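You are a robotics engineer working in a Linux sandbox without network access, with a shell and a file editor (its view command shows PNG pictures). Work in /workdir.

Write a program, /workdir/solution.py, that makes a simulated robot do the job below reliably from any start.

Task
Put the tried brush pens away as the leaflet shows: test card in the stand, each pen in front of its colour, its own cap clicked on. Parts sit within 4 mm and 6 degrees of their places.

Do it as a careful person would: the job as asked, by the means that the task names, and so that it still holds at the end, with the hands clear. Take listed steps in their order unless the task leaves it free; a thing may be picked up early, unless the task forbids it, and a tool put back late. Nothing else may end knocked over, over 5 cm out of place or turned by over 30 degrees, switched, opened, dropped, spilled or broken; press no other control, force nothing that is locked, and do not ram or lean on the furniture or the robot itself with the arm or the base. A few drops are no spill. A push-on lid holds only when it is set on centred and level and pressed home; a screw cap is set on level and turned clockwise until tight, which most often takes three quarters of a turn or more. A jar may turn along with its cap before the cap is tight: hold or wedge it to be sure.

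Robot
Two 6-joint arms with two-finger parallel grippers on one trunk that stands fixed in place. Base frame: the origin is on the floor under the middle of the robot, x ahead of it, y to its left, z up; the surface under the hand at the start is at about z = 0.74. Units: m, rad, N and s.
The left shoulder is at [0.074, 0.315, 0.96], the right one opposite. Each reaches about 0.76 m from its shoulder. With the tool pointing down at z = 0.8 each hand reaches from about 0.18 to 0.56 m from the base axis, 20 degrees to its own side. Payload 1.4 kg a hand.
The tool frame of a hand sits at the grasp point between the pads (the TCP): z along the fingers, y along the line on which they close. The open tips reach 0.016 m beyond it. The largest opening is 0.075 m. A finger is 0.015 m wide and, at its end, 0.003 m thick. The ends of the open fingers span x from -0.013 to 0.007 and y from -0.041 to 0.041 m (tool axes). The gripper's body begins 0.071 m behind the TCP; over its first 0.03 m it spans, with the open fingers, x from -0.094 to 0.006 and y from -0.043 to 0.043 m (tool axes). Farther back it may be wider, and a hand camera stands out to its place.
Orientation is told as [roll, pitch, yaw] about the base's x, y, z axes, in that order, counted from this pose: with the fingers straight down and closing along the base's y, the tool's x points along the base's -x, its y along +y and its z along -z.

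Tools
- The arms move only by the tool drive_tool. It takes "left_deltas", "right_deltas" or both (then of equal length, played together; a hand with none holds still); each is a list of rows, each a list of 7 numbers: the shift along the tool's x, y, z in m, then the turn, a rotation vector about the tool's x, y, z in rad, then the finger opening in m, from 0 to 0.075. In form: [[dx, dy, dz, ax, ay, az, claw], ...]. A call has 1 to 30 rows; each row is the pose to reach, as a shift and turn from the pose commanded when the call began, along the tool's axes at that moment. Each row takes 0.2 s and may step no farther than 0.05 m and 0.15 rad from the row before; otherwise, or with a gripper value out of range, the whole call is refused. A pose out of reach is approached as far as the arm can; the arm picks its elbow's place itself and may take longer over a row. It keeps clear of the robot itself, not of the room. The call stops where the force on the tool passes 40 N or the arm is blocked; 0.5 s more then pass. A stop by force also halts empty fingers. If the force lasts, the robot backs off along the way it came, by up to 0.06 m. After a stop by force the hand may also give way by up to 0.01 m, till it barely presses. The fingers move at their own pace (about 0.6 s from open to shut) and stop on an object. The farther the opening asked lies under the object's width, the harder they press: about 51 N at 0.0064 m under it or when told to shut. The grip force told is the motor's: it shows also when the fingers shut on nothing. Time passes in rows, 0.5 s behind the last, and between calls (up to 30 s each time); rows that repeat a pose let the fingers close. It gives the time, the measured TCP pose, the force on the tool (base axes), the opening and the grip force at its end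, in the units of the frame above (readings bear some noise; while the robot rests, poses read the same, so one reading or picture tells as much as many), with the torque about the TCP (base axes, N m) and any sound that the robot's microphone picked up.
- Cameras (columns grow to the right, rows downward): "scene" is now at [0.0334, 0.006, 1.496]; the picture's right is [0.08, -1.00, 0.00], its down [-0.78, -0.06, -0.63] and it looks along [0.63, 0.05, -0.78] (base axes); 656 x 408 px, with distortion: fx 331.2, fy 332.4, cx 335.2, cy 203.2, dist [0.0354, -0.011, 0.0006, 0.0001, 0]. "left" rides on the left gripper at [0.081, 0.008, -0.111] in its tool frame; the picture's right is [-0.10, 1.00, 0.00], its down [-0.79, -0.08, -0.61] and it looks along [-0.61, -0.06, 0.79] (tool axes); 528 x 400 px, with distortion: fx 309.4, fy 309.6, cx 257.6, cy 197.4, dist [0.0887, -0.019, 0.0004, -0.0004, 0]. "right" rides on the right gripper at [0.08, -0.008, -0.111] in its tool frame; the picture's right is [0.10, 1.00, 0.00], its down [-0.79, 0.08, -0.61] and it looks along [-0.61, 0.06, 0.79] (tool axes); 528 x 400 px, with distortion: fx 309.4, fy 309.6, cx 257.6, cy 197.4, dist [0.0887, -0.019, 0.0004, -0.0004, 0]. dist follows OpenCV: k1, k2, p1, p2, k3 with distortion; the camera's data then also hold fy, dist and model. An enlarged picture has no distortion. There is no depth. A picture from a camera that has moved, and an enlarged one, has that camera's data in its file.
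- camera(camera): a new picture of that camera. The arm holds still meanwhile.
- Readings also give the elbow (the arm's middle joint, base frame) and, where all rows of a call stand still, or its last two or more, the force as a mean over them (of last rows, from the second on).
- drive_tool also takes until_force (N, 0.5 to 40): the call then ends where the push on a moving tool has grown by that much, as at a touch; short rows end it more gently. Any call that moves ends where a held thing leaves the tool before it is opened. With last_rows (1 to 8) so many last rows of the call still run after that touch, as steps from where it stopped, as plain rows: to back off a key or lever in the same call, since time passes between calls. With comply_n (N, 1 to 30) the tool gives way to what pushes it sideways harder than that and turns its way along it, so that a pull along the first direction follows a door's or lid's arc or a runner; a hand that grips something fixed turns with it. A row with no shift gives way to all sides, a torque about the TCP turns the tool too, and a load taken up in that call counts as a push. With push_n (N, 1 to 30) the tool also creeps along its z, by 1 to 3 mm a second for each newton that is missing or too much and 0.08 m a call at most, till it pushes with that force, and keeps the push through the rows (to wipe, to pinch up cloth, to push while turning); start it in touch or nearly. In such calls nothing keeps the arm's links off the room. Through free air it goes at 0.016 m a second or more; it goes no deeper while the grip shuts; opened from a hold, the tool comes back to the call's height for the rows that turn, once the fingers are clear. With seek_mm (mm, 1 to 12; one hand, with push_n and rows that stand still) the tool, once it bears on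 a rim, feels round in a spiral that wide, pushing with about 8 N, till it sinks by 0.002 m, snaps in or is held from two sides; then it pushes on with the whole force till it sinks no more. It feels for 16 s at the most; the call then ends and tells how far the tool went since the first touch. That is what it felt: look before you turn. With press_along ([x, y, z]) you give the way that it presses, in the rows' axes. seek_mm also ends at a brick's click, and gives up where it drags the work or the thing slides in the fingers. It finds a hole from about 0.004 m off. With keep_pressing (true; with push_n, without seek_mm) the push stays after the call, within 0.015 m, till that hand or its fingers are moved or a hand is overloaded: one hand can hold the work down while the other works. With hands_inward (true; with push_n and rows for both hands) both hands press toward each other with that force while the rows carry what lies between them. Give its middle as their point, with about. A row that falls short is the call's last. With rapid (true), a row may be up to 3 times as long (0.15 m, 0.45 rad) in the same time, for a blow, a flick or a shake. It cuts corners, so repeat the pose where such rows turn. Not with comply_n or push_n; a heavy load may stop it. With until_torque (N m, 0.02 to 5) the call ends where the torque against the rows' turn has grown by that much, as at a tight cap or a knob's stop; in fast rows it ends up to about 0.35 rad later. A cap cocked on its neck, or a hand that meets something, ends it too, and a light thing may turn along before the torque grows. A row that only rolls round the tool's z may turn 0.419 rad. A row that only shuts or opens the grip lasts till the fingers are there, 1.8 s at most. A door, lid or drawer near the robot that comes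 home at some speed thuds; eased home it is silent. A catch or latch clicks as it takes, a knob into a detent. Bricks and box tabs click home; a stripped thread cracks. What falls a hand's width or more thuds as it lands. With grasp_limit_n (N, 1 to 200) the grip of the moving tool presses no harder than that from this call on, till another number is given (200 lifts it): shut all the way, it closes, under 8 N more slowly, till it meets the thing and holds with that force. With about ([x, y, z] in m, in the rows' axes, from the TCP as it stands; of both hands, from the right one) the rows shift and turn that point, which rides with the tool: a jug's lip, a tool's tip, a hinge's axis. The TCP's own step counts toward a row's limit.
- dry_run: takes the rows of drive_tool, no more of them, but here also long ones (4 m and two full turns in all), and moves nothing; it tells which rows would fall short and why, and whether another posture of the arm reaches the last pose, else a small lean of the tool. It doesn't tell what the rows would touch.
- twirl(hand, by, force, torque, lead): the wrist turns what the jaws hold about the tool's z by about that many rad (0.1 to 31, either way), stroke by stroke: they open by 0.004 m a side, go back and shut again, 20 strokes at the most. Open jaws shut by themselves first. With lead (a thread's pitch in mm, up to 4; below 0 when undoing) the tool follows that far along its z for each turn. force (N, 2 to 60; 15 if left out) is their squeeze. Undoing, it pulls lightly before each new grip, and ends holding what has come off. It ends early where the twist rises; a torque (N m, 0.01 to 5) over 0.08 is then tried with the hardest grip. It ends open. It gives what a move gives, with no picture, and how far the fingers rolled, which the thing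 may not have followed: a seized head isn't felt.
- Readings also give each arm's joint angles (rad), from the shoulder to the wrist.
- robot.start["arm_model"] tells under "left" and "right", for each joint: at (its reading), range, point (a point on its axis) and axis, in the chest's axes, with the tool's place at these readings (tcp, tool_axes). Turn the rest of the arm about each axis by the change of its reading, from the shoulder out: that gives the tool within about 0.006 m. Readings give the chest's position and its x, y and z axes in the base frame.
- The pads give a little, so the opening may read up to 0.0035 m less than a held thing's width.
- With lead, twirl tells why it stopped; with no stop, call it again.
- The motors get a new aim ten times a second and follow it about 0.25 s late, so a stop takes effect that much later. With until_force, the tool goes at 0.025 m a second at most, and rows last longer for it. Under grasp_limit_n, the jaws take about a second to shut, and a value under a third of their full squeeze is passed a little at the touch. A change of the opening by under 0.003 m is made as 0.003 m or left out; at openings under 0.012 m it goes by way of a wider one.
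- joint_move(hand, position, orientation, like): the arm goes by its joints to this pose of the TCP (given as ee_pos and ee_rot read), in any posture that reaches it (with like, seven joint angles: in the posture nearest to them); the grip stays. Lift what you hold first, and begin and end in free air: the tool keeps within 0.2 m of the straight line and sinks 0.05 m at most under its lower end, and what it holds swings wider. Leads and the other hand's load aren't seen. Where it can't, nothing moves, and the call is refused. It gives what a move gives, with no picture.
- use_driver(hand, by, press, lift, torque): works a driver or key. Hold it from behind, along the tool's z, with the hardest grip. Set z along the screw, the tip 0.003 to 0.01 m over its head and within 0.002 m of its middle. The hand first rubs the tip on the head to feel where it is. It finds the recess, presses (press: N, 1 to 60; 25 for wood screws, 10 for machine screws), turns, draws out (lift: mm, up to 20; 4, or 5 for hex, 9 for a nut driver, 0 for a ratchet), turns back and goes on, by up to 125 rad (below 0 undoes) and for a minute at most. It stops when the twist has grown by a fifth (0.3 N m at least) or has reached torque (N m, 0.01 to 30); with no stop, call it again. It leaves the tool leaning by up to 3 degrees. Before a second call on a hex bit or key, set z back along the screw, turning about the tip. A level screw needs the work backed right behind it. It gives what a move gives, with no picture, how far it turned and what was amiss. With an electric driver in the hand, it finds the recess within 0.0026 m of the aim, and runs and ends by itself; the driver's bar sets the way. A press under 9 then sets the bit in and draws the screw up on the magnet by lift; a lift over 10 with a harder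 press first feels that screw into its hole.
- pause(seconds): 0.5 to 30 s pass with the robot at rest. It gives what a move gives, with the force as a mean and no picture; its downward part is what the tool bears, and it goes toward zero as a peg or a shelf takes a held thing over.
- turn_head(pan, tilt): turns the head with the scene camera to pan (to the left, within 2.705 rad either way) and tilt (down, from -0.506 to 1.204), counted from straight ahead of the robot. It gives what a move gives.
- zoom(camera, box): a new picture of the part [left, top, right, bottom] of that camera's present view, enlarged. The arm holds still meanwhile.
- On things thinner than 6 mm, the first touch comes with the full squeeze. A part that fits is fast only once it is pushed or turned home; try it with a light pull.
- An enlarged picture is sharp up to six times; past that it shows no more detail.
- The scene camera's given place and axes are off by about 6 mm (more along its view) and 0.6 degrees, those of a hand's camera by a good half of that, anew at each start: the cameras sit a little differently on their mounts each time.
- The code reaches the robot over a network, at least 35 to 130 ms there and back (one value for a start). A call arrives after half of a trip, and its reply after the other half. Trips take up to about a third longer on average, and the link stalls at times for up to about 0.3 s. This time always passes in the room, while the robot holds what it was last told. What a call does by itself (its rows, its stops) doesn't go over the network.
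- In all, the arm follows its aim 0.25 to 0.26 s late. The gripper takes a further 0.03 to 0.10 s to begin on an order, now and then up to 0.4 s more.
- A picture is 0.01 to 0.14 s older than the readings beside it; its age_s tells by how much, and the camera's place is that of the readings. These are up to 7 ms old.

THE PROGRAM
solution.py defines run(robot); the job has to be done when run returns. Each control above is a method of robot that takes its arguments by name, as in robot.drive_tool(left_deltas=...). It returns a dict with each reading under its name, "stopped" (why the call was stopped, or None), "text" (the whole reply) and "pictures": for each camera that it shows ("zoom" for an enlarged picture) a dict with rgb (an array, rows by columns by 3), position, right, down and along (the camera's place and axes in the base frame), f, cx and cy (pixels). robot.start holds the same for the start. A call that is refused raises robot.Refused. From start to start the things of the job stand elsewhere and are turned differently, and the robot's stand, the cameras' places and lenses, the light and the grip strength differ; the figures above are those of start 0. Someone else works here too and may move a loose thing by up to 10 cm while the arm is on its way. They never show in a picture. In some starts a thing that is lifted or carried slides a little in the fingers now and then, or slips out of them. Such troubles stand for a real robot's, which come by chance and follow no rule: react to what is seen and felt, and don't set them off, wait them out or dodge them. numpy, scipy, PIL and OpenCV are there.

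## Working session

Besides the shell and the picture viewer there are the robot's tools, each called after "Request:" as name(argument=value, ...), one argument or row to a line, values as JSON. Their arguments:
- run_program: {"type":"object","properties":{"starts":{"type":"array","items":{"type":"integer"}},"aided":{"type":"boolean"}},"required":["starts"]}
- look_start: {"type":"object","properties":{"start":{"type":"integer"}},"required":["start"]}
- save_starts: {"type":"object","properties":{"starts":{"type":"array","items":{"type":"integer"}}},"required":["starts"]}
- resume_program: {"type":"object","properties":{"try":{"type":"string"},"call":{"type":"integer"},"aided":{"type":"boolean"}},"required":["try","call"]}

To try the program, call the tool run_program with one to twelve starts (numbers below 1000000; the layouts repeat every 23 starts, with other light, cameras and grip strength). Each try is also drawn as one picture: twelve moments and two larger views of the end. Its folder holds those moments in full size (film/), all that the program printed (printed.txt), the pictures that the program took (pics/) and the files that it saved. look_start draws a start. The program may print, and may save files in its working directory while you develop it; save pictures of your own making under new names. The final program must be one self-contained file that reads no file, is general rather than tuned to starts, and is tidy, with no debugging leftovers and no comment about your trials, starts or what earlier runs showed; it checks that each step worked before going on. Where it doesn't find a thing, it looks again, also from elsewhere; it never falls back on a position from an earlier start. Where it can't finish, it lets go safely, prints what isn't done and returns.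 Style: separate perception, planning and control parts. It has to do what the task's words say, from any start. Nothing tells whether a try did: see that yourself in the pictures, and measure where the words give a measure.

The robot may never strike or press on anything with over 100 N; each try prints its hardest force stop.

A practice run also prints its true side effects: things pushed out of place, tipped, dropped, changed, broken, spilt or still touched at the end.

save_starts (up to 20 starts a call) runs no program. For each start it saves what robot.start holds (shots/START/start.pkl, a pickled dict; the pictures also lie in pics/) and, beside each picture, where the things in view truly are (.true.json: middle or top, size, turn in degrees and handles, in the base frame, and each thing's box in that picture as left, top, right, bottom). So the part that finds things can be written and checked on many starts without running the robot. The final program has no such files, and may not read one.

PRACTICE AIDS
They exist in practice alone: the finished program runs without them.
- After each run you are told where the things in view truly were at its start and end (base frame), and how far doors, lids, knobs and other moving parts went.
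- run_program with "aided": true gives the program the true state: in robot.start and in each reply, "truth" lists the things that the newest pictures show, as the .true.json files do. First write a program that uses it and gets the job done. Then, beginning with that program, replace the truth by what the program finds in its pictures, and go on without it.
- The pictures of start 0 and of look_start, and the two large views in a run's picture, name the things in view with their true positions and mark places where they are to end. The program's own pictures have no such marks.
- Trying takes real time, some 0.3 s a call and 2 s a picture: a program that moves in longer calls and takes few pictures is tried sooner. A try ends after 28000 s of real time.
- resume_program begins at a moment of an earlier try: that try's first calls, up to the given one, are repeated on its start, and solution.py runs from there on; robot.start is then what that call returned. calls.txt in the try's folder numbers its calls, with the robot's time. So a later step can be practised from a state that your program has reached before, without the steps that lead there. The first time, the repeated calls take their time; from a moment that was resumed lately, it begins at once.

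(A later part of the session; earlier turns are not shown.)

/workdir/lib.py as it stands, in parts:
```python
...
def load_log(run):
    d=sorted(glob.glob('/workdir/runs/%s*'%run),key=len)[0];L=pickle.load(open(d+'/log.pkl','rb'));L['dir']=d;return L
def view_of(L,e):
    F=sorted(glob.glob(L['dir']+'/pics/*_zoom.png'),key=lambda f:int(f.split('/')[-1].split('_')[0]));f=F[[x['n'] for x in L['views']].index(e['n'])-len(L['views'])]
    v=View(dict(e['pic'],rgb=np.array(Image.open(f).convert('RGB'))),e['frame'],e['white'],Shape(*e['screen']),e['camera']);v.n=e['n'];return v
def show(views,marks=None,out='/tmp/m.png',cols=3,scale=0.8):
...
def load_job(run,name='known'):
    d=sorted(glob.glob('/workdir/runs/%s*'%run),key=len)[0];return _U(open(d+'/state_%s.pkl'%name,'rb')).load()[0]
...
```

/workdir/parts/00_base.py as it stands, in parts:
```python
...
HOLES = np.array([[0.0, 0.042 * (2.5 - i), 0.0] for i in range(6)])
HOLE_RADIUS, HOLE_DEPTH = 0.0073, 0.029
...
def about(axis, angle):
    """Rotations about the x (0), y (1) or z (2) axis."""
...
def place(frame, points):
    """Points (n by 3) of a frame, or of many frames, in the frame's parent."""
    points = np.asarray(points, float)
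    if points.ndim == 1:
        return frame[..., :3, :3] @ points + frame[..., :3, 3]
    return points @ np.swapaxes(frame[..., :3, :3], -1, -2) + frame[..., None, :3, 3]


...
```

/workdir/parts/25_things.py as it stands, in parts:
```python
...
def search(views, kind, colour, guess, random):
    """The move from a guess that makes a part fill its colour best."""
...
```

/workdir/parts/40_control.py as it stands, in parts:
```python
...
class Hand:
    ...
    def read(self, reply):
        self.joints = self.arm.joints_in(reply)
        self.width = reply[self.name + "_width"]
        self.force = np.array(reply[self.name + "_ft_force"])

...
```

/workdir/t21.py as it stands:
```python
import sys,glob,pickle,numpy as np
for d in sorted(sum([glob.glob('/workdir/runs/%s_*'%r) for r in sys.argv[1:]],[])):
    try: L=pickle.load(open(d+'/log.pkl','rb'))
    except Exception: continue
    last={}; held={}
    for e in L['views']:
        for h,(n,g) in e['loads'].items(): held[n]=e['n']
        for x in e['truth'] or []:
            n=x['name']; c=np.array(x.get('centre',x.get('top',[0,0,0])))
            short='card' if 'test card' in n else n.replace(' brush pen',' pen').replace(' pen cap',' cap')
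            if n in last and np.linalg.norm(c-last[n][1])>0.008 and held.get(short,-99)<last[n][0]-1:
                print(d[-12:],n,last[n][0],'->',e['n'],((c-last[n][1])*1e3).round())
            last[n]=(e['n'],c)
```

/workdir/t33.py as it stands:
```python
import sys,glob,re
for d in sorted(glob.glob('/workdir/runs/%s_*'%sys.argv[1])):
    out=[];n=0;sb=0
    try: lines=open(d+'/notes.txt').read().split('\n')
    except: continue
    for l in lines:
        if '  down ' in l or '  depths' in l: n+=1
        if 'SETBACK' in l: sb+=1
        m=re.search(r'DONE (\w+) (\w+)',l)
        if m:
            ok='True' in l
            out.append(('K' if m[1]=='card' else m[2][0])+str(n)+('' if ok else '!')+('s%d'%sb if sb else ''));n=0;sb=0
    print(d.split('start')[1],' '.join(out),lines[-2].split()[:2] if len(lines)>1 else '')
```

```bash
cd /workdir; grep "SETBACK\|NOT SEATED" runs/028_*/notes.txt | cut -c10-130 | awk '{ $2=""; print}' | sort | uniq -c | sort -k2,2 | head -50; python3 t33.py 028 2>&1 | tail -14 | cut -c1-150
```

```text
      1 start462/notes.txt:#676  SETBACK the green cap does not show in the right hand
      1 start463/notes.txt:#329  SETBACK the red pen does not go into its place
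      1 start477/notes.txt:#1074  SETBACK the yellow cap does not go into its place
      1 start477/notes.txt:#1172  SETBACK the yellow cap does not go into its place
      1 start477/notes.txt:#1302  SETBACK the yellow cap does not go into its place
      1 start477/notes.txt:#1421  SETBACK the yellow cap does not go into its place
      1 start477/notes.txt:#1620  SETBACK out of the left hand's reach
      1 start477/notes.txt:#1695  SETBACK out of the left hand's reach
      1 start477/notes.txt:#1743  SETBACK out of the left hand's reach
      1 start477/notes.txt:#1865  SETBACK out of the left hand's reach
      1 start477/notes.txt:#1912  SETBACK out of the left hand's reach
      1 start477/notes.txt:#1961  SETBACK out of the left hand's reach
      1 start477/notes.txt:#2049  SETBACK out of the left hand's reach
      1 start477/notes.txt:#746  SETBACK out of the left hand's reach
      1 start479/notes.txt:#613  SETBACK out of the left hand's reach
      1 start480/notes.txt:#1143  SETBACK the red cap does not go into its place
      1 start480/notes.txt:#1419  SETBACK out of the left hand's reach
      1 start480/notes.txt:#1565  SETBACK the red cap does not go into its place
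      1 start480/notes.txt:#1735  SETBACK out of the left hand's reach
      1 start480/notes.txt:#1946  SETBACK out of the left hand's reach
      1 start480/notes.txt:#2120  SETBACK the red cap does not go into its place
      1 start480/notes.txt:#2535  SETBACK the red cap does not go into its place
      1 start480/notes.txt:#2708  SETBACK the red cap does not show in the left hand
      1 start480/notes.txt:#2883  SETBACK the red cap does not go into its place
      1 start480/notes.txt:#2989  SETBACK out of the left hand's reach
      1 start480/notes.txt:#738  SETBACK the red cap does not go into its place
      1 start480/notes.txt:#862  SETBACK the red cap does not go into its place
      1 start480/notes.txt:#995  SETBACK the red cap does not go into its place
462 K2 p1 p1 p1 p1 p1 p1 c1 c1 c1 c1 c1s1 c1 ['#752', '1366s']
463 K1 p16s1 p1 p3 p4 p1 p1 c6 c1 c1 c1 c2 c1 ['#1152', '1906s']
464 K1 p1 p1 p1 p1 p1 p1 c1 c1 c1 c1 c1 c1 ['#652', '1202s']
468 K1 p1 p1 p1 p1 p1 p1 c1 c1 c1 c1 c1 c1 ['#603', '1120s']
472 K1 p1 p1 p1 p1 p1 p1 c1 c1 c1 c2 c1 c1 ['#663', '1212s']
473 K1 p1 p1 p1 p3 p1 p1 c0! c1 c1 c2 c1 c1 c1 ['#695', '1242s']
474 K2 p2 p1 p1 p1 p1 p1 c1 c1 c0! c1 c1 c3 c5 ['#799', '1425s']
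476 K2 p1 p1 p1 p1 p1 p1 c1 c1 c1 c2 c1 c2 ['#699', '1246s']
477 K2 p2 p1 p3 p1 p1 p1 c1 c1 c1 c6!s1 c0! c0! c0! c0! c0! c0! c36!s4 c1 c1 c3!s1 c0! c0!s1 c0!s1 c0! c3!s1 c0!s1 c0!s1 c1! c0!s1 ['#2061', '3386s']
479 K1 p1 p1 p1 p1 p1 p2 c1 c1 c1 c1 c1s1 c5 ['#744', '1306s']
480 K2 p8 p2 p1 p1 p1 p1 c36!s4 c1 c2 c1 c1 c1 c13!s2 c43!s4 c18!s3 ['#3001', '4580s']
482 K1 p2 p1 p1 p1 p1 p1 c6 c1 c1 c0! c1 c2 c1 ['#807', '1461s']
```

```bash
cd /workdir && n=$(grep -n "pick red pen" runs/028_start480/notes.txt | head -1 | cut -d: -f1); sed -n "$n,+60p" runs/028_start480/notes.txt | cut -c1-190
```

```text
#163 374s pick red pen left 1.29 phi-45 s45 0.032 dip 46
#165 380s   close_in left miss [ 1.7 -0.1  0.8]
#169 384s   held l0.3:50/81 s3.0:17/20 2 [ 0.6  0.2 -0.2  2.4 36.   3.2] phi-43 s44 err[-1  0 -1] tilt 93.2/90
#169 384s hand over left 1.00 phi-120 s82
#175 397s   held l0.3:39/74 r2.0:53/65 s3.0:30/46 2 [ -1.9   0.2   0.7   4.1 -48.2   4.8] phi-45 s42 err[0 0 1] tilt 58.3/58
#178 405s   close_in right miss [0.8 1.4 2. ]
#184 410s   held r0.3:55/73 s3.0:62/77 l3.0:68/97 1 [-2.2 -0.3  1.4  3.   2.5 -3.5] phi-120 s81 err[2 0 1] tilt 58.1/58
#184 410s mount right 0.00 phi-120 s81
#187 420s stand [0. 0. 0.]
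#193 429s   drift left [-1.5  2.1  1.8] 4.52 6.23
#193 429s   drift right [ 0.6 -4.   3.6] 1.18 1.57
#193 429s   held r1.8:51/68 s0.5:0/0 l0.3:64/74 1 [ 1.9  0.   1.2 -1.5 -2.5  2.7] phi-120 s84 err[ 2 -3  0] tilt 0.1/0
#193 429s   surprise [ 0.8 -3.6  1.4]
#197 432s   drift left [0. 0. 0.] 6.27 6.27
#197 432s   drift right [ 1.  -1.5  0. ] 1.28 1.41
#197 432s   held r1.4:50/68 s0.5:0/0 l0.3:63/75 1 [-0.3 -0.4  0.1 -0.5  0.4  0.9] phi-120 s83 err[ 2 -3  0] tilt 0.2/0
#197 432s   surprise [ 0.3 -0.3  0.2]
#200 439s   down [ 0.1  0.6 -0.2] [-4.3 -2.4 -7.1] [-2.8 -1.1  3.3]
#203 442s stand [0. 0. 0.]
#206 442s   drift left [ 1.2 -3.8 -1.8] 5.89 6.54
#206 442s   drift right [0. 0. 0.] 1.41 1.41
#206 442s   held r1.4:49/66 s0.6:0/0 l0.3:64/77 1 [ 1.4  0.6  0.3 -0.5  3.   0.8] phi-120 s85 err[ 1 -3  0] tilt 1.0/1
#206 442s   surprise [-0.8  0.5 -1.4]
#210 452s   down [ 0.4 -1.2 -0.1] [-4.7 -3.9 -6. ] [-4.9 -3.9  3. ]
#213 455s stand [0. 0. 0.]
#216 455s   drift left [0. 0. 0.] 6.08 6.08
#216 455s   drift right [0.5 2.5 1.8] 1.37 1.40
#216 455s   held r1.4:48/67 s0.6:0/0 l0.3:66/77 1 [-1.3 -0.7  0.1  0.2 -3.4 -0.2] phi-120 s84 err[ 2 -6 -1] tilt 0.6/1
#216 455s   surprise [ 1.2 -0.5  1.1]
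#219 463s   down [-0.5  0.6 -0.7] [-4.8 -2.2 -7.2] [-4.3 -3.9  3.5]
#222 466s stand [0. 0. 0.]
#226 473s   drift left [-3.9 -1.1  1.8] 1.68 2.81
#226 473s   drift right [ 0.   0.  -3.6] 1.51 1.56
#226 473s   held r1.4:48/64 s0.7:0/0 l0.3:63/82 1 [ 1.   1.4  2.7 -0.3  8.   0.1] phi-119 s86 err[ 4 -3  0] tilt 0.2/1
#226 473s   surprise [ 0.8  1.7 -2.3]
#230 483s   down [ 1.2 -0.7 -0.1] [-4.3 -4.6 -5.6] [-3.9 -2.9  1.5]
#233 486s stand [0. 0. 0.]
#236 486s   drift left [-2.8  4.2  1.8] 2.41 2.97
#236 486s   drift right [-1.   1.5  0. ] 0.88 1.26
#236 486s   held r1.4:53/68 s0.6:0/0 l0.3:55/82 1 [-0.8 -0.4  0.4  0.8  0.5 -1.3] phi-119 s86 err[ 5 -3 -1] tilt 1.3/2
#236 486s   surprise [-0.2  1.1  0.5]
#240 496s   down [1.  0.8 1.8] [-3.9 -2.8 -5.6] [0.2 0.6 3.2]
#243 499s stand [0. 0. 0.]
#246 499s   drift left [ 1.4 -2.1 -1.8] 2.85 2.95
#246 499s   drift right [-2.5  0.5  3.6] 1.31 1.42
#246 499s   held r1.4:54/69 s0.6:0/0 l0.3:60/82 1 [-0.6 -0.4 -0.1  0.2 -3.  -0.3] phi-119 s85 err[ 5 -3 -1] tilt 1.0/1
#246 499s   surprise [ 0.6 -0.3  0.6]
#249 507s   down [ 0.8 -0.   0.1] [-2.8 -4.1 -6.2] [-0.2 -0.6  3.4]
#252 510s stand [0. 0. 0.]
#257 518s   drift left [-0.7 -3.5 -1.8] 5.76 6.35
#257 518s   drift right [-4.  -0.6 -5.4] 1.02 1.42
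#257 518s   held r1.8:52/68 s4.2:0/0 l0.3:61/86 1 [-0.  -0.3  0.  -0.2 -0.1  0.5] phi-119 s85 err[ 1 -4 -6] tilt 1.1/1
#257 518s   surprise [-3.9 -0.8 -5.4]
#261 520s   drift left [-1.1  3.9  1.8] 5.89 5.94
#261 520s   drift right [0.  0.  5.4] 0.84 1.32
#261 520s   held r1.4:51/68 s0.5:0/0 l0.3:69/85 1 [-0.6 -0.4 -0.5  0.2  0.7 -0.2] phi-119 s84 err[ 1 -4 -1] tilt 0.2/0
#261 520s   surprise [-0.1 -0.5  6.1]
#265 523s   drift left [0.3 1.8 1.8] 5.09 6.20
#265 523s   drift right [0.  0.  1.8] 1.30 1.33
#265 523s   held r1.8:52/67 s0.6:0/0 l0.3:70/86 1 [-0.4  0.1  0.3 -0.4 -0.5  0.6] phi-119 s84 err[ 2 -3 -1] tilt 0.2/0
#265 523s   surprise [0.4 0.3 0.2]
```

```bash
cd /workdir && n=$(grep -n "pick red pen" runs/028_start480/notes.txt | head -1 | cut -d: -f1); sed -n "$((n+61)),+22p" runs/028_start480/notes.txt | cut -c1-170; cat lib.py | head -70; grep -n "^def off" -A14 src/dev.py; ls runs/028_start480/pics | sed -n 1,3p
```

```text
#268 530s   down [ 0.7 -0.8  0.9] [-4.3 -3.9 -6.8] [0.  0.6 3.7]
#271 534s stand [0. 0. 0.]
#274 534s   drift left [-0.7 -3.5 -1.8] 5.48 6.14
#274 534s   drift right [-1.5 -1.  -7.2] 1.33 1.60
#274 534s   held r1.4:49/64 s4.2:0/0 l0.3:74/85 1 [-4.  -0.3 -1.   0.2  2.3 -0.3] phi-119 s80 err[ 1 -5 -2] tilt 0.3/0
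#274 534s   surprise [-0.5 -1.1 -3.3]
#278 536s   drift left [-0.7  5.6  1.8] 5.81 5.87
#278 536s   drift right [ 0.  0. -9.] 1.05 1.50
#278 536s   held r1.4:50/64 s4.2:0/0 l0.3:59/88 1 [-0.4  0.3  0.7 -0.  -2.1 -0.1] phi-119 s80 err[  1  -3 -13] tilt 0.3/0
#278 536s   surprise [ 0.8  0.6 -9. ]
#282 539s   drift left [-0.7  5.6  1.8] 5.63 5.83
#282 539s   drift right [-1.5 -1.  -9. ] 0.79 1.31
#282 539s   held r1.4:50/66 s4.2:0/0 l0.3:55/96 3 [ 7.2  0.8  6.2  0.1  2.6 -0.6] phi-119 s89 err[  1  -2 -29] tilt 0.3/0
#282 539s   surprise [ -0.1   0.2 -18.3]
#286 543s   drift left [0. 0. 0.] 7.20 7.20
#286 543s   drift right [-0.5 -2.5  0. ] 0.86 1.05
#286 543s   held r1.8:50/68 s0.6:0/0 l0.3:53/95 3 [-2.1 -0.2 -1.8  0.2  4.3 -0.3] phi-119 s87 err[  1  -3 -26] tilt 0.4/0
#286 543s   surprise [-0.8 -0.5  2.7]
#290 553s   down [3.2 2.1 4.5] [2.5 1.5 3. ] [1.5 1.1 0.6]
#291 556s   deep 1.1 [-2.  -1.9  1. ]
#293 559s   left ([0.657, 0.085, 0.835], 25)
#293 559s DONE red pen True ([0.657, 0.085, 0.835], 25)
#297 572s stand [0.  0.  0.1]
import glob,pickle,sys,json,time
for _f in sorted(glob.glob('/workdir/parts/*.py')): exec(compile(open(_f).read(),_f,'exec'))
np.set_printoptions(precision=4,suppress=True,linewidth=170)
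from PIL import Image
def load_log(run):
    d=sorted(glob.glob('/workdir/runs/%s*'%run),key=len)[0];L=pickle.load(open(d+'/log.pkl','rb'));L['dir']=d;return L
def view_of(L,e):
    F=sorted(glob.glob(L['dir']+'/pics/*_zoom.png'),key=lambda f:int(f.split('/')[-1].split('_')[0]));f=F[[x['n'] for x in L['views']].index(e['n'])-len(L['views'])]
    v=View(dict(e['pic'],rgb=np.array(Image.open(f).convert('RGB'))),e['frame'],e['white'],Shape(*e['screen']),e['camera']);v.n=e['n'];return v
def show(views,marks=None,out='/tmp/m.png',cols=3,scale=0.8):
    ims=[]
    for k,v in enumerate(views):
        im=np.ascontiguousarray((v.rgb*235).clip(0,255).astype('u1'))
        if marks:
            for P,c in marks(k,v):
                for p in v.project(np.reshape(P,(-1,3))):
                    if abs(p).max()<5000: cv2.circle(im,tuple((p*8).round().astype(int)),9,c,-1,cv2.LINE_AA,3)
        cv2.putText(im,str(getattr(v,'n',k)),(3,16),0,0.55,(255,0,255),1);ims.append(cv2.resize(im,None,fx=scale,fy=scale,interpolation=cv2.INTER_AREA))
    h=max(i.shape[0] for i in ims);w=max(i.shape[1] for i in ims);M=np.zeros((h*((len(ims)+cols-1)//cols),w*min(cols,len(ims)),3),'u1')
    for k,i in enumerate(ims): M[k//cols*h:k//cols*h+i.shape[0],k%cols*w:k%cols*w+i.shape[1]]=i
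    cv2.imwrite(out,M[...,::-1])
import os
if os.path.exists('/tmp/m.png'): os.remove('/tmp/m.png')
class _U(pickle.Unpickler):
    def persistent_load(self,k): return globals()[k]
def load_job(run,name='known'):
    d=sorted(glob.glob('/workdir/runs/%s*'%run),key=len)[0];return _U(open(d+'/state_%s.pkl'%name,'rb')).load()[0]
mm=lambda v:(np.asarray(v)*1e3).round(1)
NOTE=[]
def note(*a): NOTE.append(' '.join(map(str,a)))
def desc(*a): return ''
def off(*a): return ''
42:def off(job, part, frame):
43-    x = true_of(part); st = LOG.get('truth', {}).get('pink pen stand')
44-    if not x or not st: return ''
45-    W = pose(np.eye(3), np.array(st['centre']) + [-0.0178, 0, 0.02]) @ inverse(job.stand)
46-    mid = CARD.middle if part.kind is CARD else np.array([0, 0, part.kind.length / 2])
47-    return 'err%s tilt %.1f/%s' % (((place(W @ frame, mid) - x['centre']) * 1e3).round().astype(int), np.degrees(np.arccos(min(1, (W @ frame)[2, 2]))), x['tilt'])
48-def desc(H, part=None):
49-    p = pinched_at(H); t = inverse(H)
50-    if part.kind is CARD: return 'y%.0f z%.0f a%.1f f%+.0f' % (p[1] * 1e3, p[2] * 1e3, np.degrees(np.arctan2(t[1, 2], -t[2, 2])), t[0, 1])
51-    return 'phi%.0f s%.0f' % (np.degrees(np.arctan2(H[0, 2], H[2, 2])), place(inverse(H), PAD)[2] * 1e3)
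52-NOTES = open('notes.txt', 'w')
53-def note(*a):
54-    t = [c['r']['time'] for c in LOG['calls'][-5:] if 'time' in c['r']]
55-    print('#%d %.0fs' % (LOG['n'], t[-1] if t else 0), *a, file=NOTES, flush=True)
56-def mm(v): return (np.asarray(v) * 1e3).round(1)
000_left.json
000_left.png
000_right.json
```

```bash
cd /workdir && cat > a.py <<'EOF'
from lib import *
L=load_log('028_start480')
print(list(L.keys()), list(L['views'][0].keys()))
ns=[int(a) for a in sys.argv[1:]]
V=[view_of(L,e) for e in L['views'] if any(n-2<=e['n']<=n for n in ns)]
S=sorted(glob.glob(L['dir']+'/state_*.pkl'));print([s.split('_')[-1] for s in S][:5])
job=load_job('028_start480',sorted([s.split('_')[-1][:-4] for s in S],key=int)[1])
ring=about(2,np.arange(12)*math.pi/6)[:,0]*HOLE_RADIUS
show(V,lambda k,v:[(place(job.stand,(HOLES[:,None]+ring).reshape(-1,3)),(0,255,0))],scale=0.75)
EOF
OMP_NUM_THREADS=1 python3 a.py 193 236 278
```

```text
['views', 'calls', 'n', 'card', 'truth', 'sends', 'pic', 'dir'] ['n', 'camera', 'pic', 'frame', 'white', 'screen', 'tag', 'joints', 'widths', 'errors', 'truth', 'loads']
['1153.pkl', '1185.pkl', '1236.pkl', '1274.pkl', '1307.pkl']
```

View /tmp/m.png

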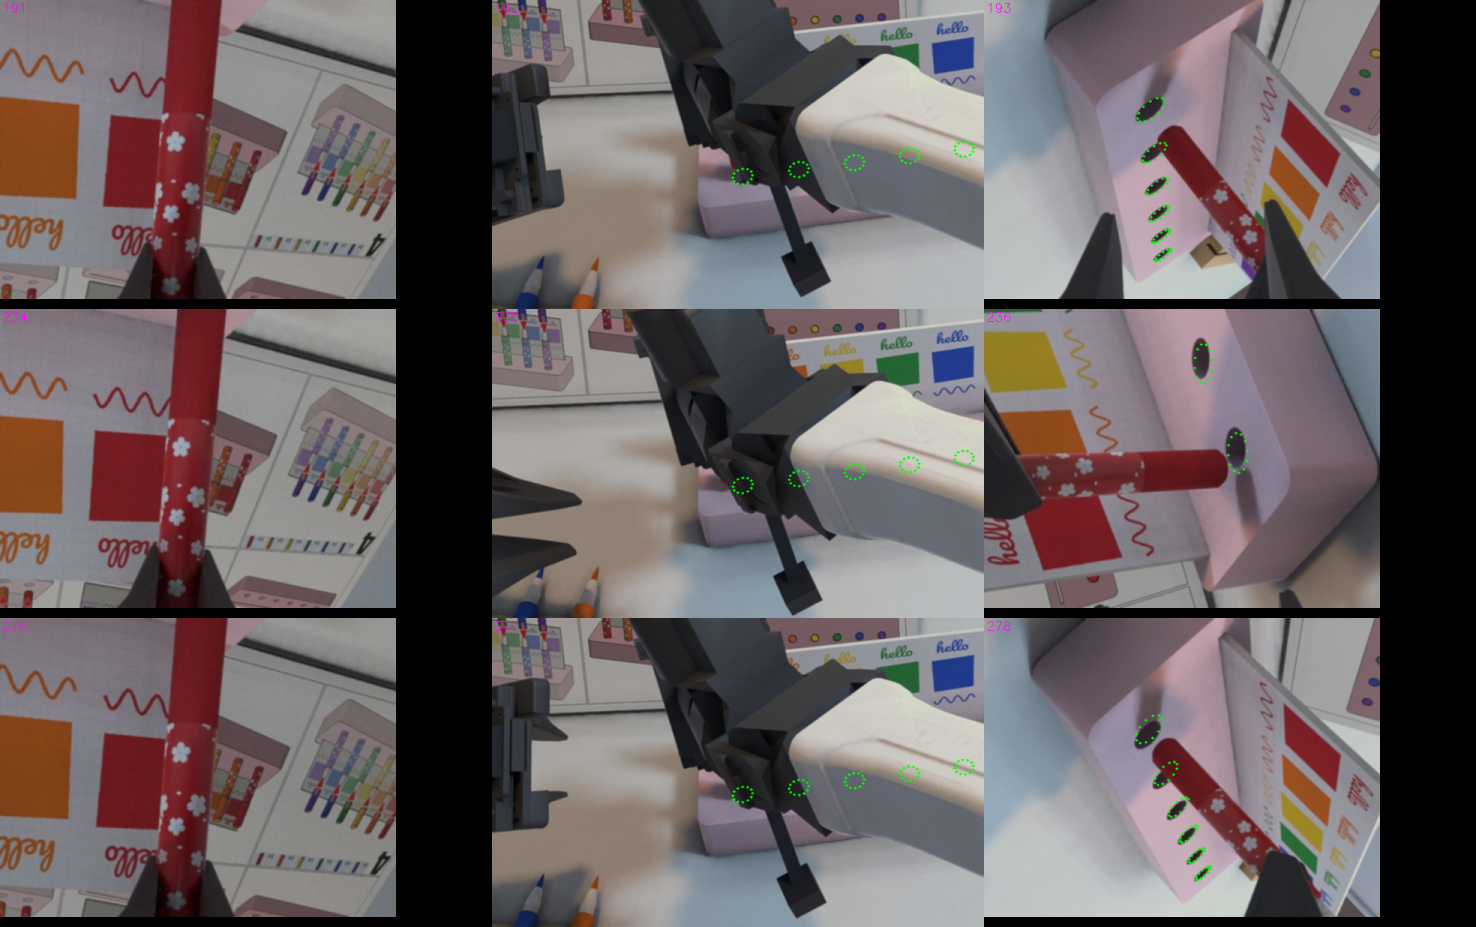

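```bash
cd /workdir && grep -n "DONE yellow pen\|  left" runs/028_start477/notes.txt | sed -n 3,4p | cut -c1-120;  n=$(grep -n "pick yellow cap" runs/028_start477/notes.txt | head -1 | cut -d: -f1); sed -n "$n,+75p" runs/028_start477/notes.txt | grep -v "drift\|stand \[" | cut -c1-150 | head -48; sed -n '/^def register_near/,/^def /p' parts/20_vision.py; sed -n '/^def fit_outline/,/^def /p' parts/20_vision.py
```

```text
156:#347 632s   left ([0.582, 0.051, 0.817], 0)
157:#347 632s DONE yellow pen True ([0.582, 0.051, 0.817], 0)
#633 1130s pick yellow cap right 1.53 phi105 s4 0.033 dip 74
#635 1136s   close_in right miss [0.  0.3 0.8]
#639 1140s   held r0.3:21/42 s3.0:35/38 1 [  -4.6   -0.6    3.1    0.7 -129.8   -7.2] phi97 s10 err[9 4 5] tilt 98.0/76
#639 1140s hand over right 1.02 phi-150 s41
#646 1155s   held r0.3:27/42 l2.0:29/38 s3.0:26/37 1 [  -0.8   -0.3    1.2    0.  -108.3  -18.4] phi91 s12 err[16 -1 -2] tilt 78.5/100
#649 1163s   close_in left miss [ 1.1 -0.2  3.2]
#655 1169s   held l0.3:17/35 s3.0:12/25 r3.0:23/28 3 [-4.2  0.2 -8.5 -2.7 15.9  1.3] phi-149 s32 err[8 0 0] tilt 79.5/100
#655 1169s mount left 0.04 phi-149 s32
#663 1187s   point l 0.67 [-6.3 -2.1] [-6.6 -2.9] 5 0.10
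#663 1187s   point s 0.71 [-0.4 -1.4] [-0.  -1.1] 22 0.88
#663 1187s   point r 1.00 [-0. -0.] [0.2 0.3] 40 0.82
#663 1187s   held l1.8:26/31 s0.5:1/8 r0.4:24/26 1 [-2.2  1.  -4.8 -1.2 -6.8  0.7] phi-149 s27 err[1 1 0] tilt 0.3/180
#663 1187s   surprise [-1.2  3.4  3.5]
#667 1190s   point l 0.67 [-0. -0.] [-0.6 -0.8] 40 0.82
#667 1190s   point s 0.71 [-0.4 -1.4] [-0.  -0.8] 15 0.88
#667 1190s   point r 1.00 [-0. -0.] [0.2 0.4] 41 0.84
#667 1190s   held l0.4:17/30 s0.8:0/8 r0.4:24/25 1 [ 0.1 -0.2 -2.5 -0.6 10.2  0.4] phi-148 s24 err[0 0 1] tilt 0.7/179
#667 1190s   surprise [-0.9  1.4  0.3]
#670 1198s   down [ 0.3 -0.9  1.7] [-12.7   4.  -23.1] [-2.3  0.8 16.2]
#676 1202s   point l 0.51 [ 5.6 -6.3] [ 6.3 -1.1] 6 0.12
#676 1202s   point s 0.73 [-0.7 -1.1] [0. 0.] 0 0.00
#676 1202s   point r 1.00 [-0.  -0.4] [-0.2 -0.8] 43 0.88
#676 1202s   held l1.8:24/33 s0.4:7/7 r0.4:23/25 1 [ 2.   0.9  0.2 -0.3  4.5  0.2] phi-148 s26 err[ 1 -1  1] tilt 4.6/176
#676 1202s   surprise [-1.5 -7.2 -1.4]
#680 1206s   point l 0.67 [-0. -0.] [-0.4 -0.8] 35 0.71
#680 1206s   point s 0.73 [-0.7 -1.1] [-0.4  0.1] 14 0.93
#680 1206s   point r 1.00 [-0. -0.] [ 0.2 -0.3] 44 0.90
#680 1206s   held l0.4:22/31 s3.8:1/8 r0.4:25/25 1 [-1.7 -1.1 -0.8  0.  -6.7 -0. ] phi-149 s24 err[1 0 0] tilt 0.3/179
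#680 1206s   surprise [1.9 0.5 3.4]
#684 1209s   point l 0.67 [-0. -0.] [ 0.1 -0.5] 31 0.66
#684 1209s   point s 0.73 [-0.7 -1.1] [-0.6 -0.4] 16 0.80
#684 1209s   point r 1.00 [-0. -0.] [ 0.3 -0.1] 41 0.84
#684 1209s   held l0.6:16/31 s0.6:0/9 r0.4:25/25 3 [-0.8 -0.4  2.3 -0.3 -3.7  0.2] phi-149 s26 err[ 1 -1  0] tilt 0.2/179
#684 1209s   surprise [ 0.3  0.3 -1.6]
#688 1219s   down [2.  0.5 1.9] [-11.9   7.4 -23.5] [-6.   2.3 14. ]
#694 1223s   point l 0.67 [ 0.7 -0. ] [ 0.6 -1. ] 33 0.67
#694 1223s   point s 0.71 [-1.1 -0.7] [0. 0.] 0 0.00
#694 1223s   point r 1.00 [-0. -0.] [ 0.2 -0.5] 48 0.98
#694 1223s   held l0.4:22/29 s0.4:3/9 r0.4:22/25 1 [-0.4 -0.5  0.5 -1.1 -0.2  0.7] phi-149 s26 err[1 0 0] tilt 3.8/176
#694 1223s   surprise [-0.2 -2.1  1.6]
#698 1235s   down [-1.3  0.9 -1.6] [-10.9   7.8 -24.3] [-5.3 -0.2 18.2]
#705 1242s   point l 0.67 [-0.   0.3] [ 0.5 -0.9] 32 0.65
#705 1242s   point s 0.71 [-0.7 -1.1] [-0.5  0.1] 7 1.00
#705 1242s   point r 1.00 [-0.  -0.4] [2.1 0.6] 32 0.65
#705 1242s   held l0.6:17/30 s0.4:2/9 r3.7:25/27 1 [-0.6  0.1  1.  -0.5 -5.2  0.3] phi-149 s26 err[ 2  0 -1] tilt 4.6/176
#705 1242s   surprise [ 1.2  0.  -0.4]
#708 1252s   down [-0.2  1.6  0.9] [-10.3   7.4 -23.6] [-7.   2.  16.1]
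#714 1256s   point l 0.67 [-0. -0.] [ 0.  -1.3] 35 0.71
def register_near(view, stand, point, load):
    """Correct a view by what it shows of the stand beside a load; its slack then holds near a point."""
    screen, view.screen = view.screen, view.screen + load
    fit = register_on_stand(view, stand, 0.0015, 0.004, (0.003, 0.002, 0.0015))
    view.screen = screen
    sight = view.local(point)
    slopes = across(np.vstack([np.eye(3), np.cross(np.eye(3), sight)]), unit(sight))
    view.slack = 0.0002 + math.sqrt(np.trace(slopes.T @ fit.covariance @ slopes) / 2)


def follow_stand(view, stand):
def fit_outline(views, outline, find_edges, spread, reaches, noise=0.0002, start=0.0):
    """Fit parameters x, known to be zero within a spread, so that an outline meets edges.

    outline(x, view) gives points, a second point along the outline for each, one inside it,
    and which of them to seek. The search narrows through the reaches (in metres).
    """
    spread = np.asarray(spread, float)
    x, prior = np.zeros(len(spread)) + start, np.diag(1 / spread ** 2)
    hessian, agree, sought = prior, [], []
    for reach in reaches:
        terms, sought = [], []
        for view in views:
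            points, onward, inside, wanted = outline(x, view)
            pixels, scale = view.project(points), view.pixels_per_metre(points)
            normals = unit(view.project(onward) - pixels)[:, ::-1] * [1, -1]
            normals *= np.where(dot(normals, view.project(inside) - pixels) > 0, -1, 1)[:, None]
            wanted = wanted & view.shows(points)
            found, valid = np.zeros(len(points)), np.zeros(len(points), bool)
            if wanted.any():
                found[wanted], valid[wanted] = find_edges(
                    view, pixels[wanted], normals[wanted], np.clip(reach * scale[wanted], 1.5, 60))
            terms.append((view, normals, dot(pixels, normals) + found, valid, scale))
            sought.append(wanted)

        def misses(at):
            return np.concatenate([(dot(view.project(outline(at, view)[0]), normals) - edge) / scale
                                   for view, normals, edge, _, scale in terms])

        valid = np.concatenate([term[3] for term in terms])
        sigma = noise + 0.35 / np.concatenate([term[4] for term in terms])
        miss = misses(x)
        steps = np.diag(np.minimum(spread, 1e-3) * 0.02)
        slopes = np.stack([(misses(x + step) - miss) / step.sum() for step in steps], 1)
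        change = np.zeros(len(x))
        for tolerance in (reach, reach / 2, reach / 4, reach / 6):
            weight = valid / (1 + ((miss + slopes @ change) / np.maximum(tolerance, 1.5 * sigma)) ** 2) ** 2
            weight = weight / (2 * sigma) ** 2
            hessian = prior + slopes.T @ (slopes * weight[:, None])
            change = -np.linalg.solve(hessian, prior @ x + slopes.T @ (weight * miss))
        x = x + change
        good = valid & (abs(miss + slopes @ change) < 2 * sigma)
        agree = np.split(good, np.cumsum([len(s) for s in sought])[:-1])
    return Fit(x, np.linalg.inv(hessian), agree, sought)


# ---- the stand

SLOT, BORDER, END = 6, 7, 8


def stand_outline():
```

```bash
cd /workdir && n=$(grep -n "pick yellow cap" runs/028_start477/notes.txt | head -1 | cut -d: -f1); sed -n "$((n-4)),$((n-1))p" runs/028_start477/notes.txt | cut -c1-150; grep "seek yellow cap" runs/028_start477/notes.txt | head -3; cat > a.py <<'EOF'
from lib import *
L=load_log(sys.argv[1])
ns=[int(a) for a in sys.argv[2:]]
print([(e['n'],e['camera'][0]) for e in L['views'] if ns[0]-12<=e['n']<=ns[-1]+1])
V=[view_of(L,e) for e in L['views'] if ns[0]<=e['n']<=ns[-1]]
show(V[:12],scale=0.6,cols=4)
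EOF
OMP_NUM_THREADS=1 python3 a.py 028_start477 630 662
```

```text
#624 1116s stand [ 0.1  0.1 -0.5]
#626 1116s state 626
#630 1123s   seen True (array([46.6, 19.3,  4.4]), 'err[2 2 4] tilt 88.3/75')
#632 1126s   seen True (array([-1.9,  1. ,  6.2]), 'err[0 2 9] tilt 90.7/75')
#67 144s seek yellow cap 1.37 err[8 0 1] tilt 0.2/0
#82 165s seek yellow cap 1.81 err[ 2  0 -1] tilt 1.0/0
#591 1056s seek yellow cap 1.54 err[  8  -3 -13] tilt 94.0/42
[(624, 's'), (625, 's'), (626, 's'), (627, 's'), (630, 'r'), (632, 'r'), (638, 's'), (639, 'r'), (641, 's'), (645, 'l'), (646, 'r'), (653, 's'), (654, 'r'), (655, 'l'), (658, 's'), (661, 'l'), (662, 's'), (663, 'r')]
```

View /tmp/m.png

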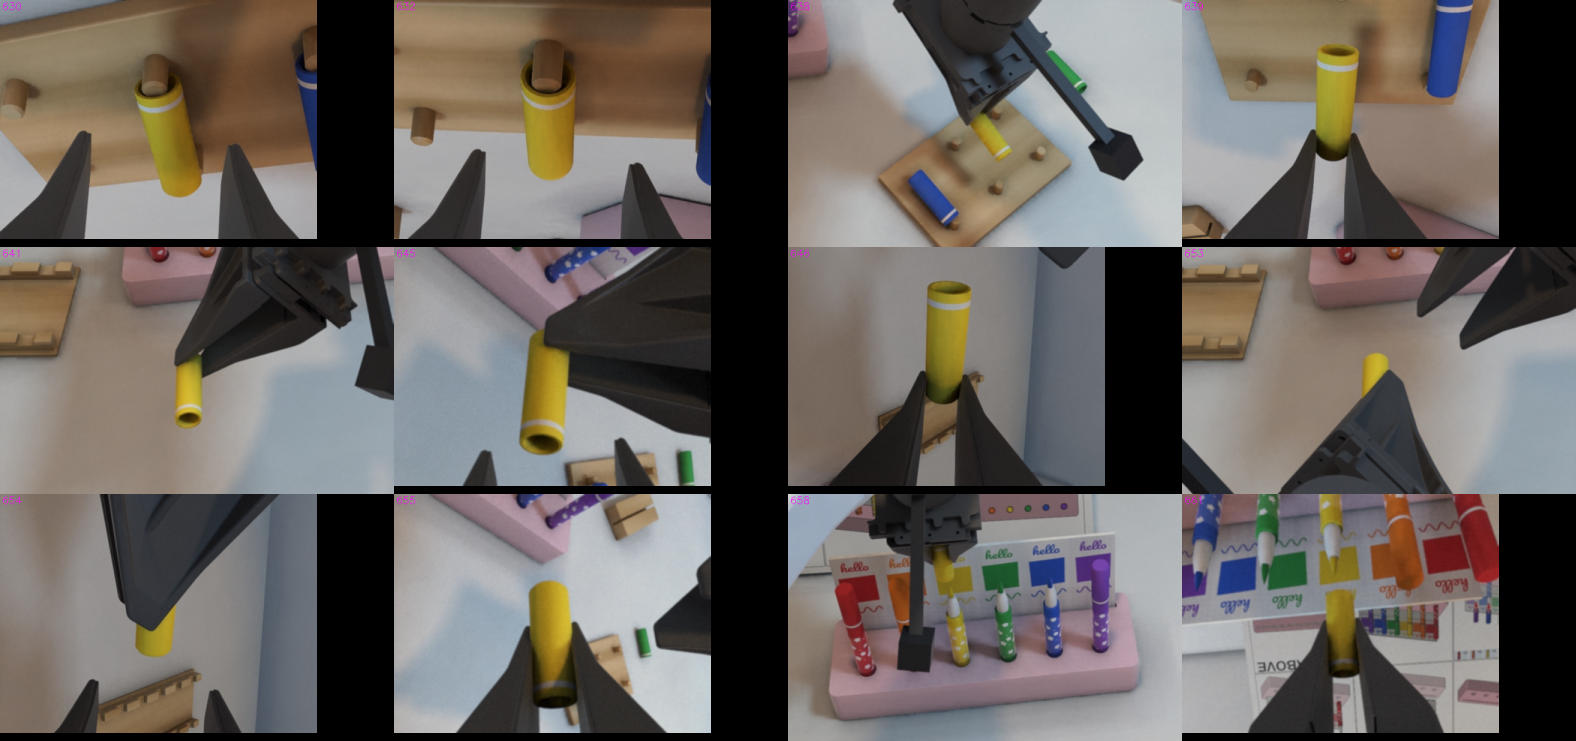

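```bash
cd /workdir && OMP_NUM_THREADS=1 python3 t21.py 028 2>&1 | cut -c1-170 | head -50; n=$(grep -n "seek yellow cap" runs/028_start477/notes.txt | sed -n 3p | cut -d: -f1); sed -n "$((n-26)),$((n+1))p" runs/028_start477/notes.txt | grep -v "drift\|point\|surprise" | cut -c1-150
```

```text
028_start462 purple pen cap 444 -> 450 [-54. 154.  -8.]
028_start463 orange brush pen 163 -> 168 [ 9. -3.  0.]
028_start463 yellow brush pen 163 -> 168 [ 8. -2.  0.]
028_start463 green brush pen 163 -> 168 [ 8. -2.  0.]
028_start463 notched pen rest 163 -> 168 [ 8. -2.  0.]
028_start463 green pen cap 797 -> 802 [-13.  -5.  -2.]
028_start464 purple pen cap 510 -> 516 [ 1. 11. -1.]
028_start468 wooden peg board 574 -> 580 [ -1. -10.   0.]
028_start476 wooden card rest 84 -> 90 [-10.  -1.   0.]
028_start477 yellow pen cap 552 -> 557 [18. 14.  2.]
028_start477 blue pen cap 552 -> 557 [25. 18. -7.]
028_start477 purple pen cap 552 -> 557 [12.  9.  2.]
028_start477 wooden peg board 552 -> 557 [7. 6. 0.]
028_start477 yellow pen cap 594 -> 599 [ 10.   3. -10.]
028_start479 wooden card rest 83 -> 90 [-12.  -6.   0.]
028_start479 purple pen cap 583 -> 588 [10.  0.  0.]
028_start479 wooden peg board 583 -> 588 [13.  0.  0.]
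028_start479 wooden peg board 654 -> 660 [3. 8. 0.]
028_start480 wooden card rest 83 -> 90 [-29. -12.   0.]
#547 984s state 547
#552 995s pick orange cap left 0.14 phi-135 s41 0.033 dip 45
#554 1000s   close_in left miss [-0.5 -0.3 -0.3]
#558 1004s   held l0.3:42/45 s3.0:0/0 1 [-0.2  0.3  0.5 -5.1 11.4  3.8] phi-134 s41 err[ 1 -3  1] tilt 1.0/1
#558 1004s mount left 0.08 phi-134 s41
#560 1010s stand [-0.   0.1  0.4]
#565 1017s   held l0.4:35/46 s0.5:11/24 r3.3:34/40 1 [ 0.9  0.8 -3.1 -0.8 -2.4  0.7] phi-135 s39 err[ 1  0 -1] tilt 0.1/0
#569 1019s   held l0.4:43/54 s0.5:5/19 r3.3:30/34 1 [ 0.3  0.6 -0.6  0.8 -0.2 -0.9] phi-135 s39 err[1 1 0] tilt 0.5/0
#573 1030s   down [-2.2 -1.4 -1.5] [-0.7 -0.1  1.1] [-4.1  0.7  0.2]
#574 1032s   deep 1.9 [-3.7  0.4 -0.2]
#575 1033s   press 10 [ 1.8 -1.5 10.8] ['snap'] ([0.581, 0.093, 0.87], 0)
#578 1038s   left ([0.581, 0.093, 0.87], 0)
#578 1038s DONE orange cap True ([0.581, 0.093, 0.87], 0)
#581 1050s stand [ 0.  -0.  -0.5]
#591 1056s seek yellow cap 1.54 err[  8  -3 -13] tilt 94.0/42
#591 1056s seek blue cap 1.84 err[ 1  2 -1] tilt 70.8/70
```

```bash
cd /workdir && cat > t35.py <<'EOF'
import glob,re,sys
run=sys.argv[1]
for f in sorted(glob.glob('/workdir/runs/%s_*/notes.txt'%run)):
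    s=f.split('start')[1].split('/')[0]
    if len(sys.argv)>2 and s not in sys.argv[2:]: continue
    L=open(f).read().split('\n'); held=None; part=''; shown=0
    for i,l in enumerate(L):
        m=re.search(r' pick (\w+ \w+)',l)
        if m: part=m.group(1); shown=0
        if ' mount ' in l: mount=' '.join(l.split()[3:4]+l.split()[5:])
        if '  held ' in l: held=l
        if '  down ' in l:
            nxt=[x for x in L[i+1:i+9]]
            k=0
            while k<len(nxt) and ('  deep' in nxt[k] or '  press' in nxt[k]): k+=1
            if k<len(nxt) and '  left' not in nxt[k] and shown<3:
                shown+=1
                h=re.search(r'held (.*?) \d \[.*(err.*)',held)
                print(s,l.split()[0],part,mount,'|',h.group(1),re.sub(' +',' ',h.group(2)),'| dz',re.findall(r'\[(.*?)\]',l)[1].split()[-1],'deep' if k else '', 'press' if k>1 else '')
EOF
python3 t35.py 028 462 463 464 468 472 473 474 476 479 482 | cut -c1-160; grep -B7 "SETBACK out of" runs/028_start479/notes.txt | cut -c1-150;  grep -B5 "#1620.*SETBACK out of\|#746.*SETBACK" runs/028_start477/notes.txt | cut -c1-150
```

```text
463 #204 red pen right phi-105 s81 | r1.8:44/72 s4.1:0/0 l0.3:78/86 err[ 2 -6 -1] tilt 0.8/1 | dz -5.2  
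463 #214 red pen right phi-105 s81 | r1.8:40/72 s4.1:0/0 l0.3:75/87 err[ 1 -6 -1] tilt 0.6/1 | dz -5.1 deep 
463 #229 red pen right phi-105 s81 | r1.8:38/70 s4.1:0/0 l0.3:78/88 err[ 2 -5 0] tilt 0.2/1 | dz -4.5 deep 
463 #543 yellow pen right phi-121 s80 | r1.8:38/69 s0.4:0/0 l0.3:62/83 err[0 2 2] tilt 1.2/1 | dz -7.3  
463 #553 yellow pen right phi-121 s80 | r1.8:44/74 s0.5:0/0 l0.3:63/83 err[1 1 1] tilt 0.7/1 | dz -7.5  
463 #631 green pen right phi-135 s97 | r1.8:53/80 s0.3:0/0 l0.3:71/95 err[ 2 -2 0] tilt 0.2/0 | dz -8.  
463 #641 green pen right phi-135 s97 | r1.8:58/82 s0.3:0/0 l0.3:73/97 err[ 2 -1 1] tilt 1.1/1 | dz -8.7  
463 #651 green pen right phi-135 s97 | r1.8:56/81 s0.3:0/0 l0.3:71/97 err[2 0 1] tilt 1.4/2 | dz -9.3  
463 #818 red cap left phi-135 s39 | l3.7:39/42 s0.5:3/17 r0.4:36/39 err[0 0 0] tilt 0.4/1 | dz -12.5  
463 #831 red cap left phi-135 s39 | l0.4:40/42 s0.5:5/18 r0.4:31/33 err[2 1 0] tilt 0.6/0 | dz -13.2  
463 #841 red cap left phi-135 s39 | l0.4:41/44 s0.5:2/13 r0.4:33/35 err[-2 -2 0] tilt 2.3/3 | dz -13.6  
463 #1058 purple cap right phi-135 s39 | r0.4:39/51 s2.8:17/18 l0.4:40/44 err[0 1 0] tilt 0.4/1 | dz -13.1  
472 #540 blue cap right phi-151 s41 | r0.4:35/41 s0.5:0/0 l0.4:37/40 err[0 1 0] tilt 1.5/1 | dz -11.6  
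473 #309 green pen right phi-135 s81 | r0.4:57/75 s0.3:19/20 l0.3:66/78 err[1 0 1] tilt 0.5/0 | dz -6.3  
473 #322 green pen right phi-135 s81 | r0.3:56/75 s0.4:11/14 l0.3:64/77 err[0 0 2] tilt 0.2/1 | dz -8.2  
473 #544 green cap right phi-135 s42 | r0.4:42/46 s0.4:0/8 l0.4:40/42 err[1 0 0] tilt 0.2/0 | dz -12.4  
474 #164 red pen right phi-135 s81 | r0.4:65/75 s0.3:35/36 l0.3:72/81 err[0 0 2] tilt 0.2/0 | dz -8.3  
474 #660 yellow cap left phi-150 s44 | l0.6:24/43 s0.5:19/25 r2.1:37/39 err[ 4 0 -1] tilt 0.6/0 | dz -5.5  
474 #670 yellow cap left phi-150 s44 | l1.5:25/44 s0.5:11/17 r2.1:34/38 err[ 3 0 -1] tilt 0.7/0 | dz -11.2  
474 #732 purple cap right phi-149 s41 | r0.7:35/39 s0.4:10/24 l0.4:32/34 err[ 1 -1 0] tilt 0.4/1 | dz -9.4  
474 #754 purple cap right phi-149 s41 | r0.7:28/39 s0.4:9/24 l0.4:39/45 err[ 1 -1 1] tilt 0.5/1 | dz -9.1  
474 #768 purple cap right phi-149 s41 | r0.4:25/39 s0.4:18/26 l0.4:38/42 err[ 1 -1 2] tilt 0.3/1 | dz -10.6  
476 #567 green cap right phi-135 s41 | r0.4:40/44 s0.5:10/29 l2.8:32/39 err[ 1 -3 3] tilt 0.3/0 | dz -14.6  
476 #672 blue cap left phi-135 s40 | l3.7:42/44 s0.5:0/0 r0.6:32/38 err[-1 -1 0] tilt 0.2/0 | dz -12.  
479 #407 purple pen right phi-150 s83 | r0.3:67/77 s0.6:46/57 l0.3:46/70 err[0 0 2] tilt 0.2/0 | dz -8.5  
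479 #684 purple cap right phi135 s42 | r0.7:29/39 s0.5:19/35 l0.4:33/39 err[-1 0 6] tilt 0.5/2 | dz -17.1  
479 #693 purple cap right phi135 s42 | r1.4:10/20 s2.7:27/34 l3.4:38/41 err[-1 -2 5] tilt 3.3/3 | dz -16.6  
479 #707 purple cap right phi135 s42 | r1.4:28/37 s0.5:22/27 l0.4:30/33 err[ 3 -2 0] tilt 0.3/0 | dz -11.6  
482 #201 red pen right phi-120 s83 | r1.8:45/68 s4.0:0/0 l0.3:62/78 err[0 3 3] tilt 0.4/0 | dz -9.1  
482 #499 red cap left phi-135 s43 | l0.4:39/46 s0.5:9/13 r3.8:37/39 err[ 3 1 -1] tilt 0.2/0 | dz -12.4  
482 #508 red cap left phi-135 s43 | l0.4:41/46 s0.5:1/7 r3.8:37/39 err[ 3 2 -1] tilt 2.4/2 | dz -6.1  
482 #517 red cap left phi-135 s43 | l0.4:39/46 s0.5:0/12 r0.4:36/38 err[0 0 0] tilt 0.9/1 | dz -12.2  
482 #734 purple cap right phi-151 s42 | r1.4:37/43 s0.6:16/23 l0.4:37/39 err[ 2 -1 0] tilt 0.1/0 | dz -12.4  
#613 1114s   drift right [0.  0.  1.8] 2.99 3.14
#613 1114s   drift left [-9.3 -4.8 -5.4] 1.03 3.77
#613 1114s   point l 0.85 [-1.8 -1.1] [-1.9 -1.2] 46 0.94
#613 1114s   point s 0.61 [-0.  -1.8] [-0.1  0.3] 15 0.79
#613 1114s   point r 1.00 [-0. -0.] [1.2 0.3] 36 0.80
#613 1114s   held l0.5:36/50 s3.6:8/21 r0.4:30/32 1 [-1.3  2.  -2.7  0.6  6.9 -0.5] phi-148 s37 err[-1  0 -1] tilt 0.6/1
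#613 1114s   surprise [-7.6 -3.7 -2.5]
#613 1114s SETBACK out of the left hand's reach 
#746 1302s   point l 0.67 [-0.   0.3] [ 0.2 -0.3] 32 0.67
#746 1302s   point s 0.67 [-0.7 -1.4] [-0.4 -0. ] 10 0.83
#746 1302s   point r 1.00 [ 0.3 -0. ] [ 0.5 -0.2] 38 0.78
#746 1302s   held l0.6:20/32 s0.4:0/8 r0.4:20/25 3 [  1.2  -1.   -3.4   0.1 -77.8  -0. ] phi-154 s24 err[0 0 0] tilt 4.8/179
#746 1302s   surprise [-1.2 -2.6  0.7]
#746 1302s SETBACK out of the left hand's reach 
--
#1620 2637s   point l 1.00 [-0.7 -0.4] [-0.9 -0.9] 37 0.76
#1620 2637s   point s 0.72 [-0.7 -1.1] [-0.4 -0.4] 37 0.76
#1620 2637s   point r 1.00 [-0.  -0.4] [-1. -1.] 30 0.61
#1620 2637s   held l0.4:29/47 s0.5:21/37 r0.5:28/34 1 [ 0.6  0.1 -2.8  1.2  6.6 -0.7] phi-150 s37 err[ 1  0 -1] tilt 0.0/1
#1620 2637s   surprise [-1.2 10.9 -3.2]
#1620 2637s SETBACK out of the left hand's reach 
```

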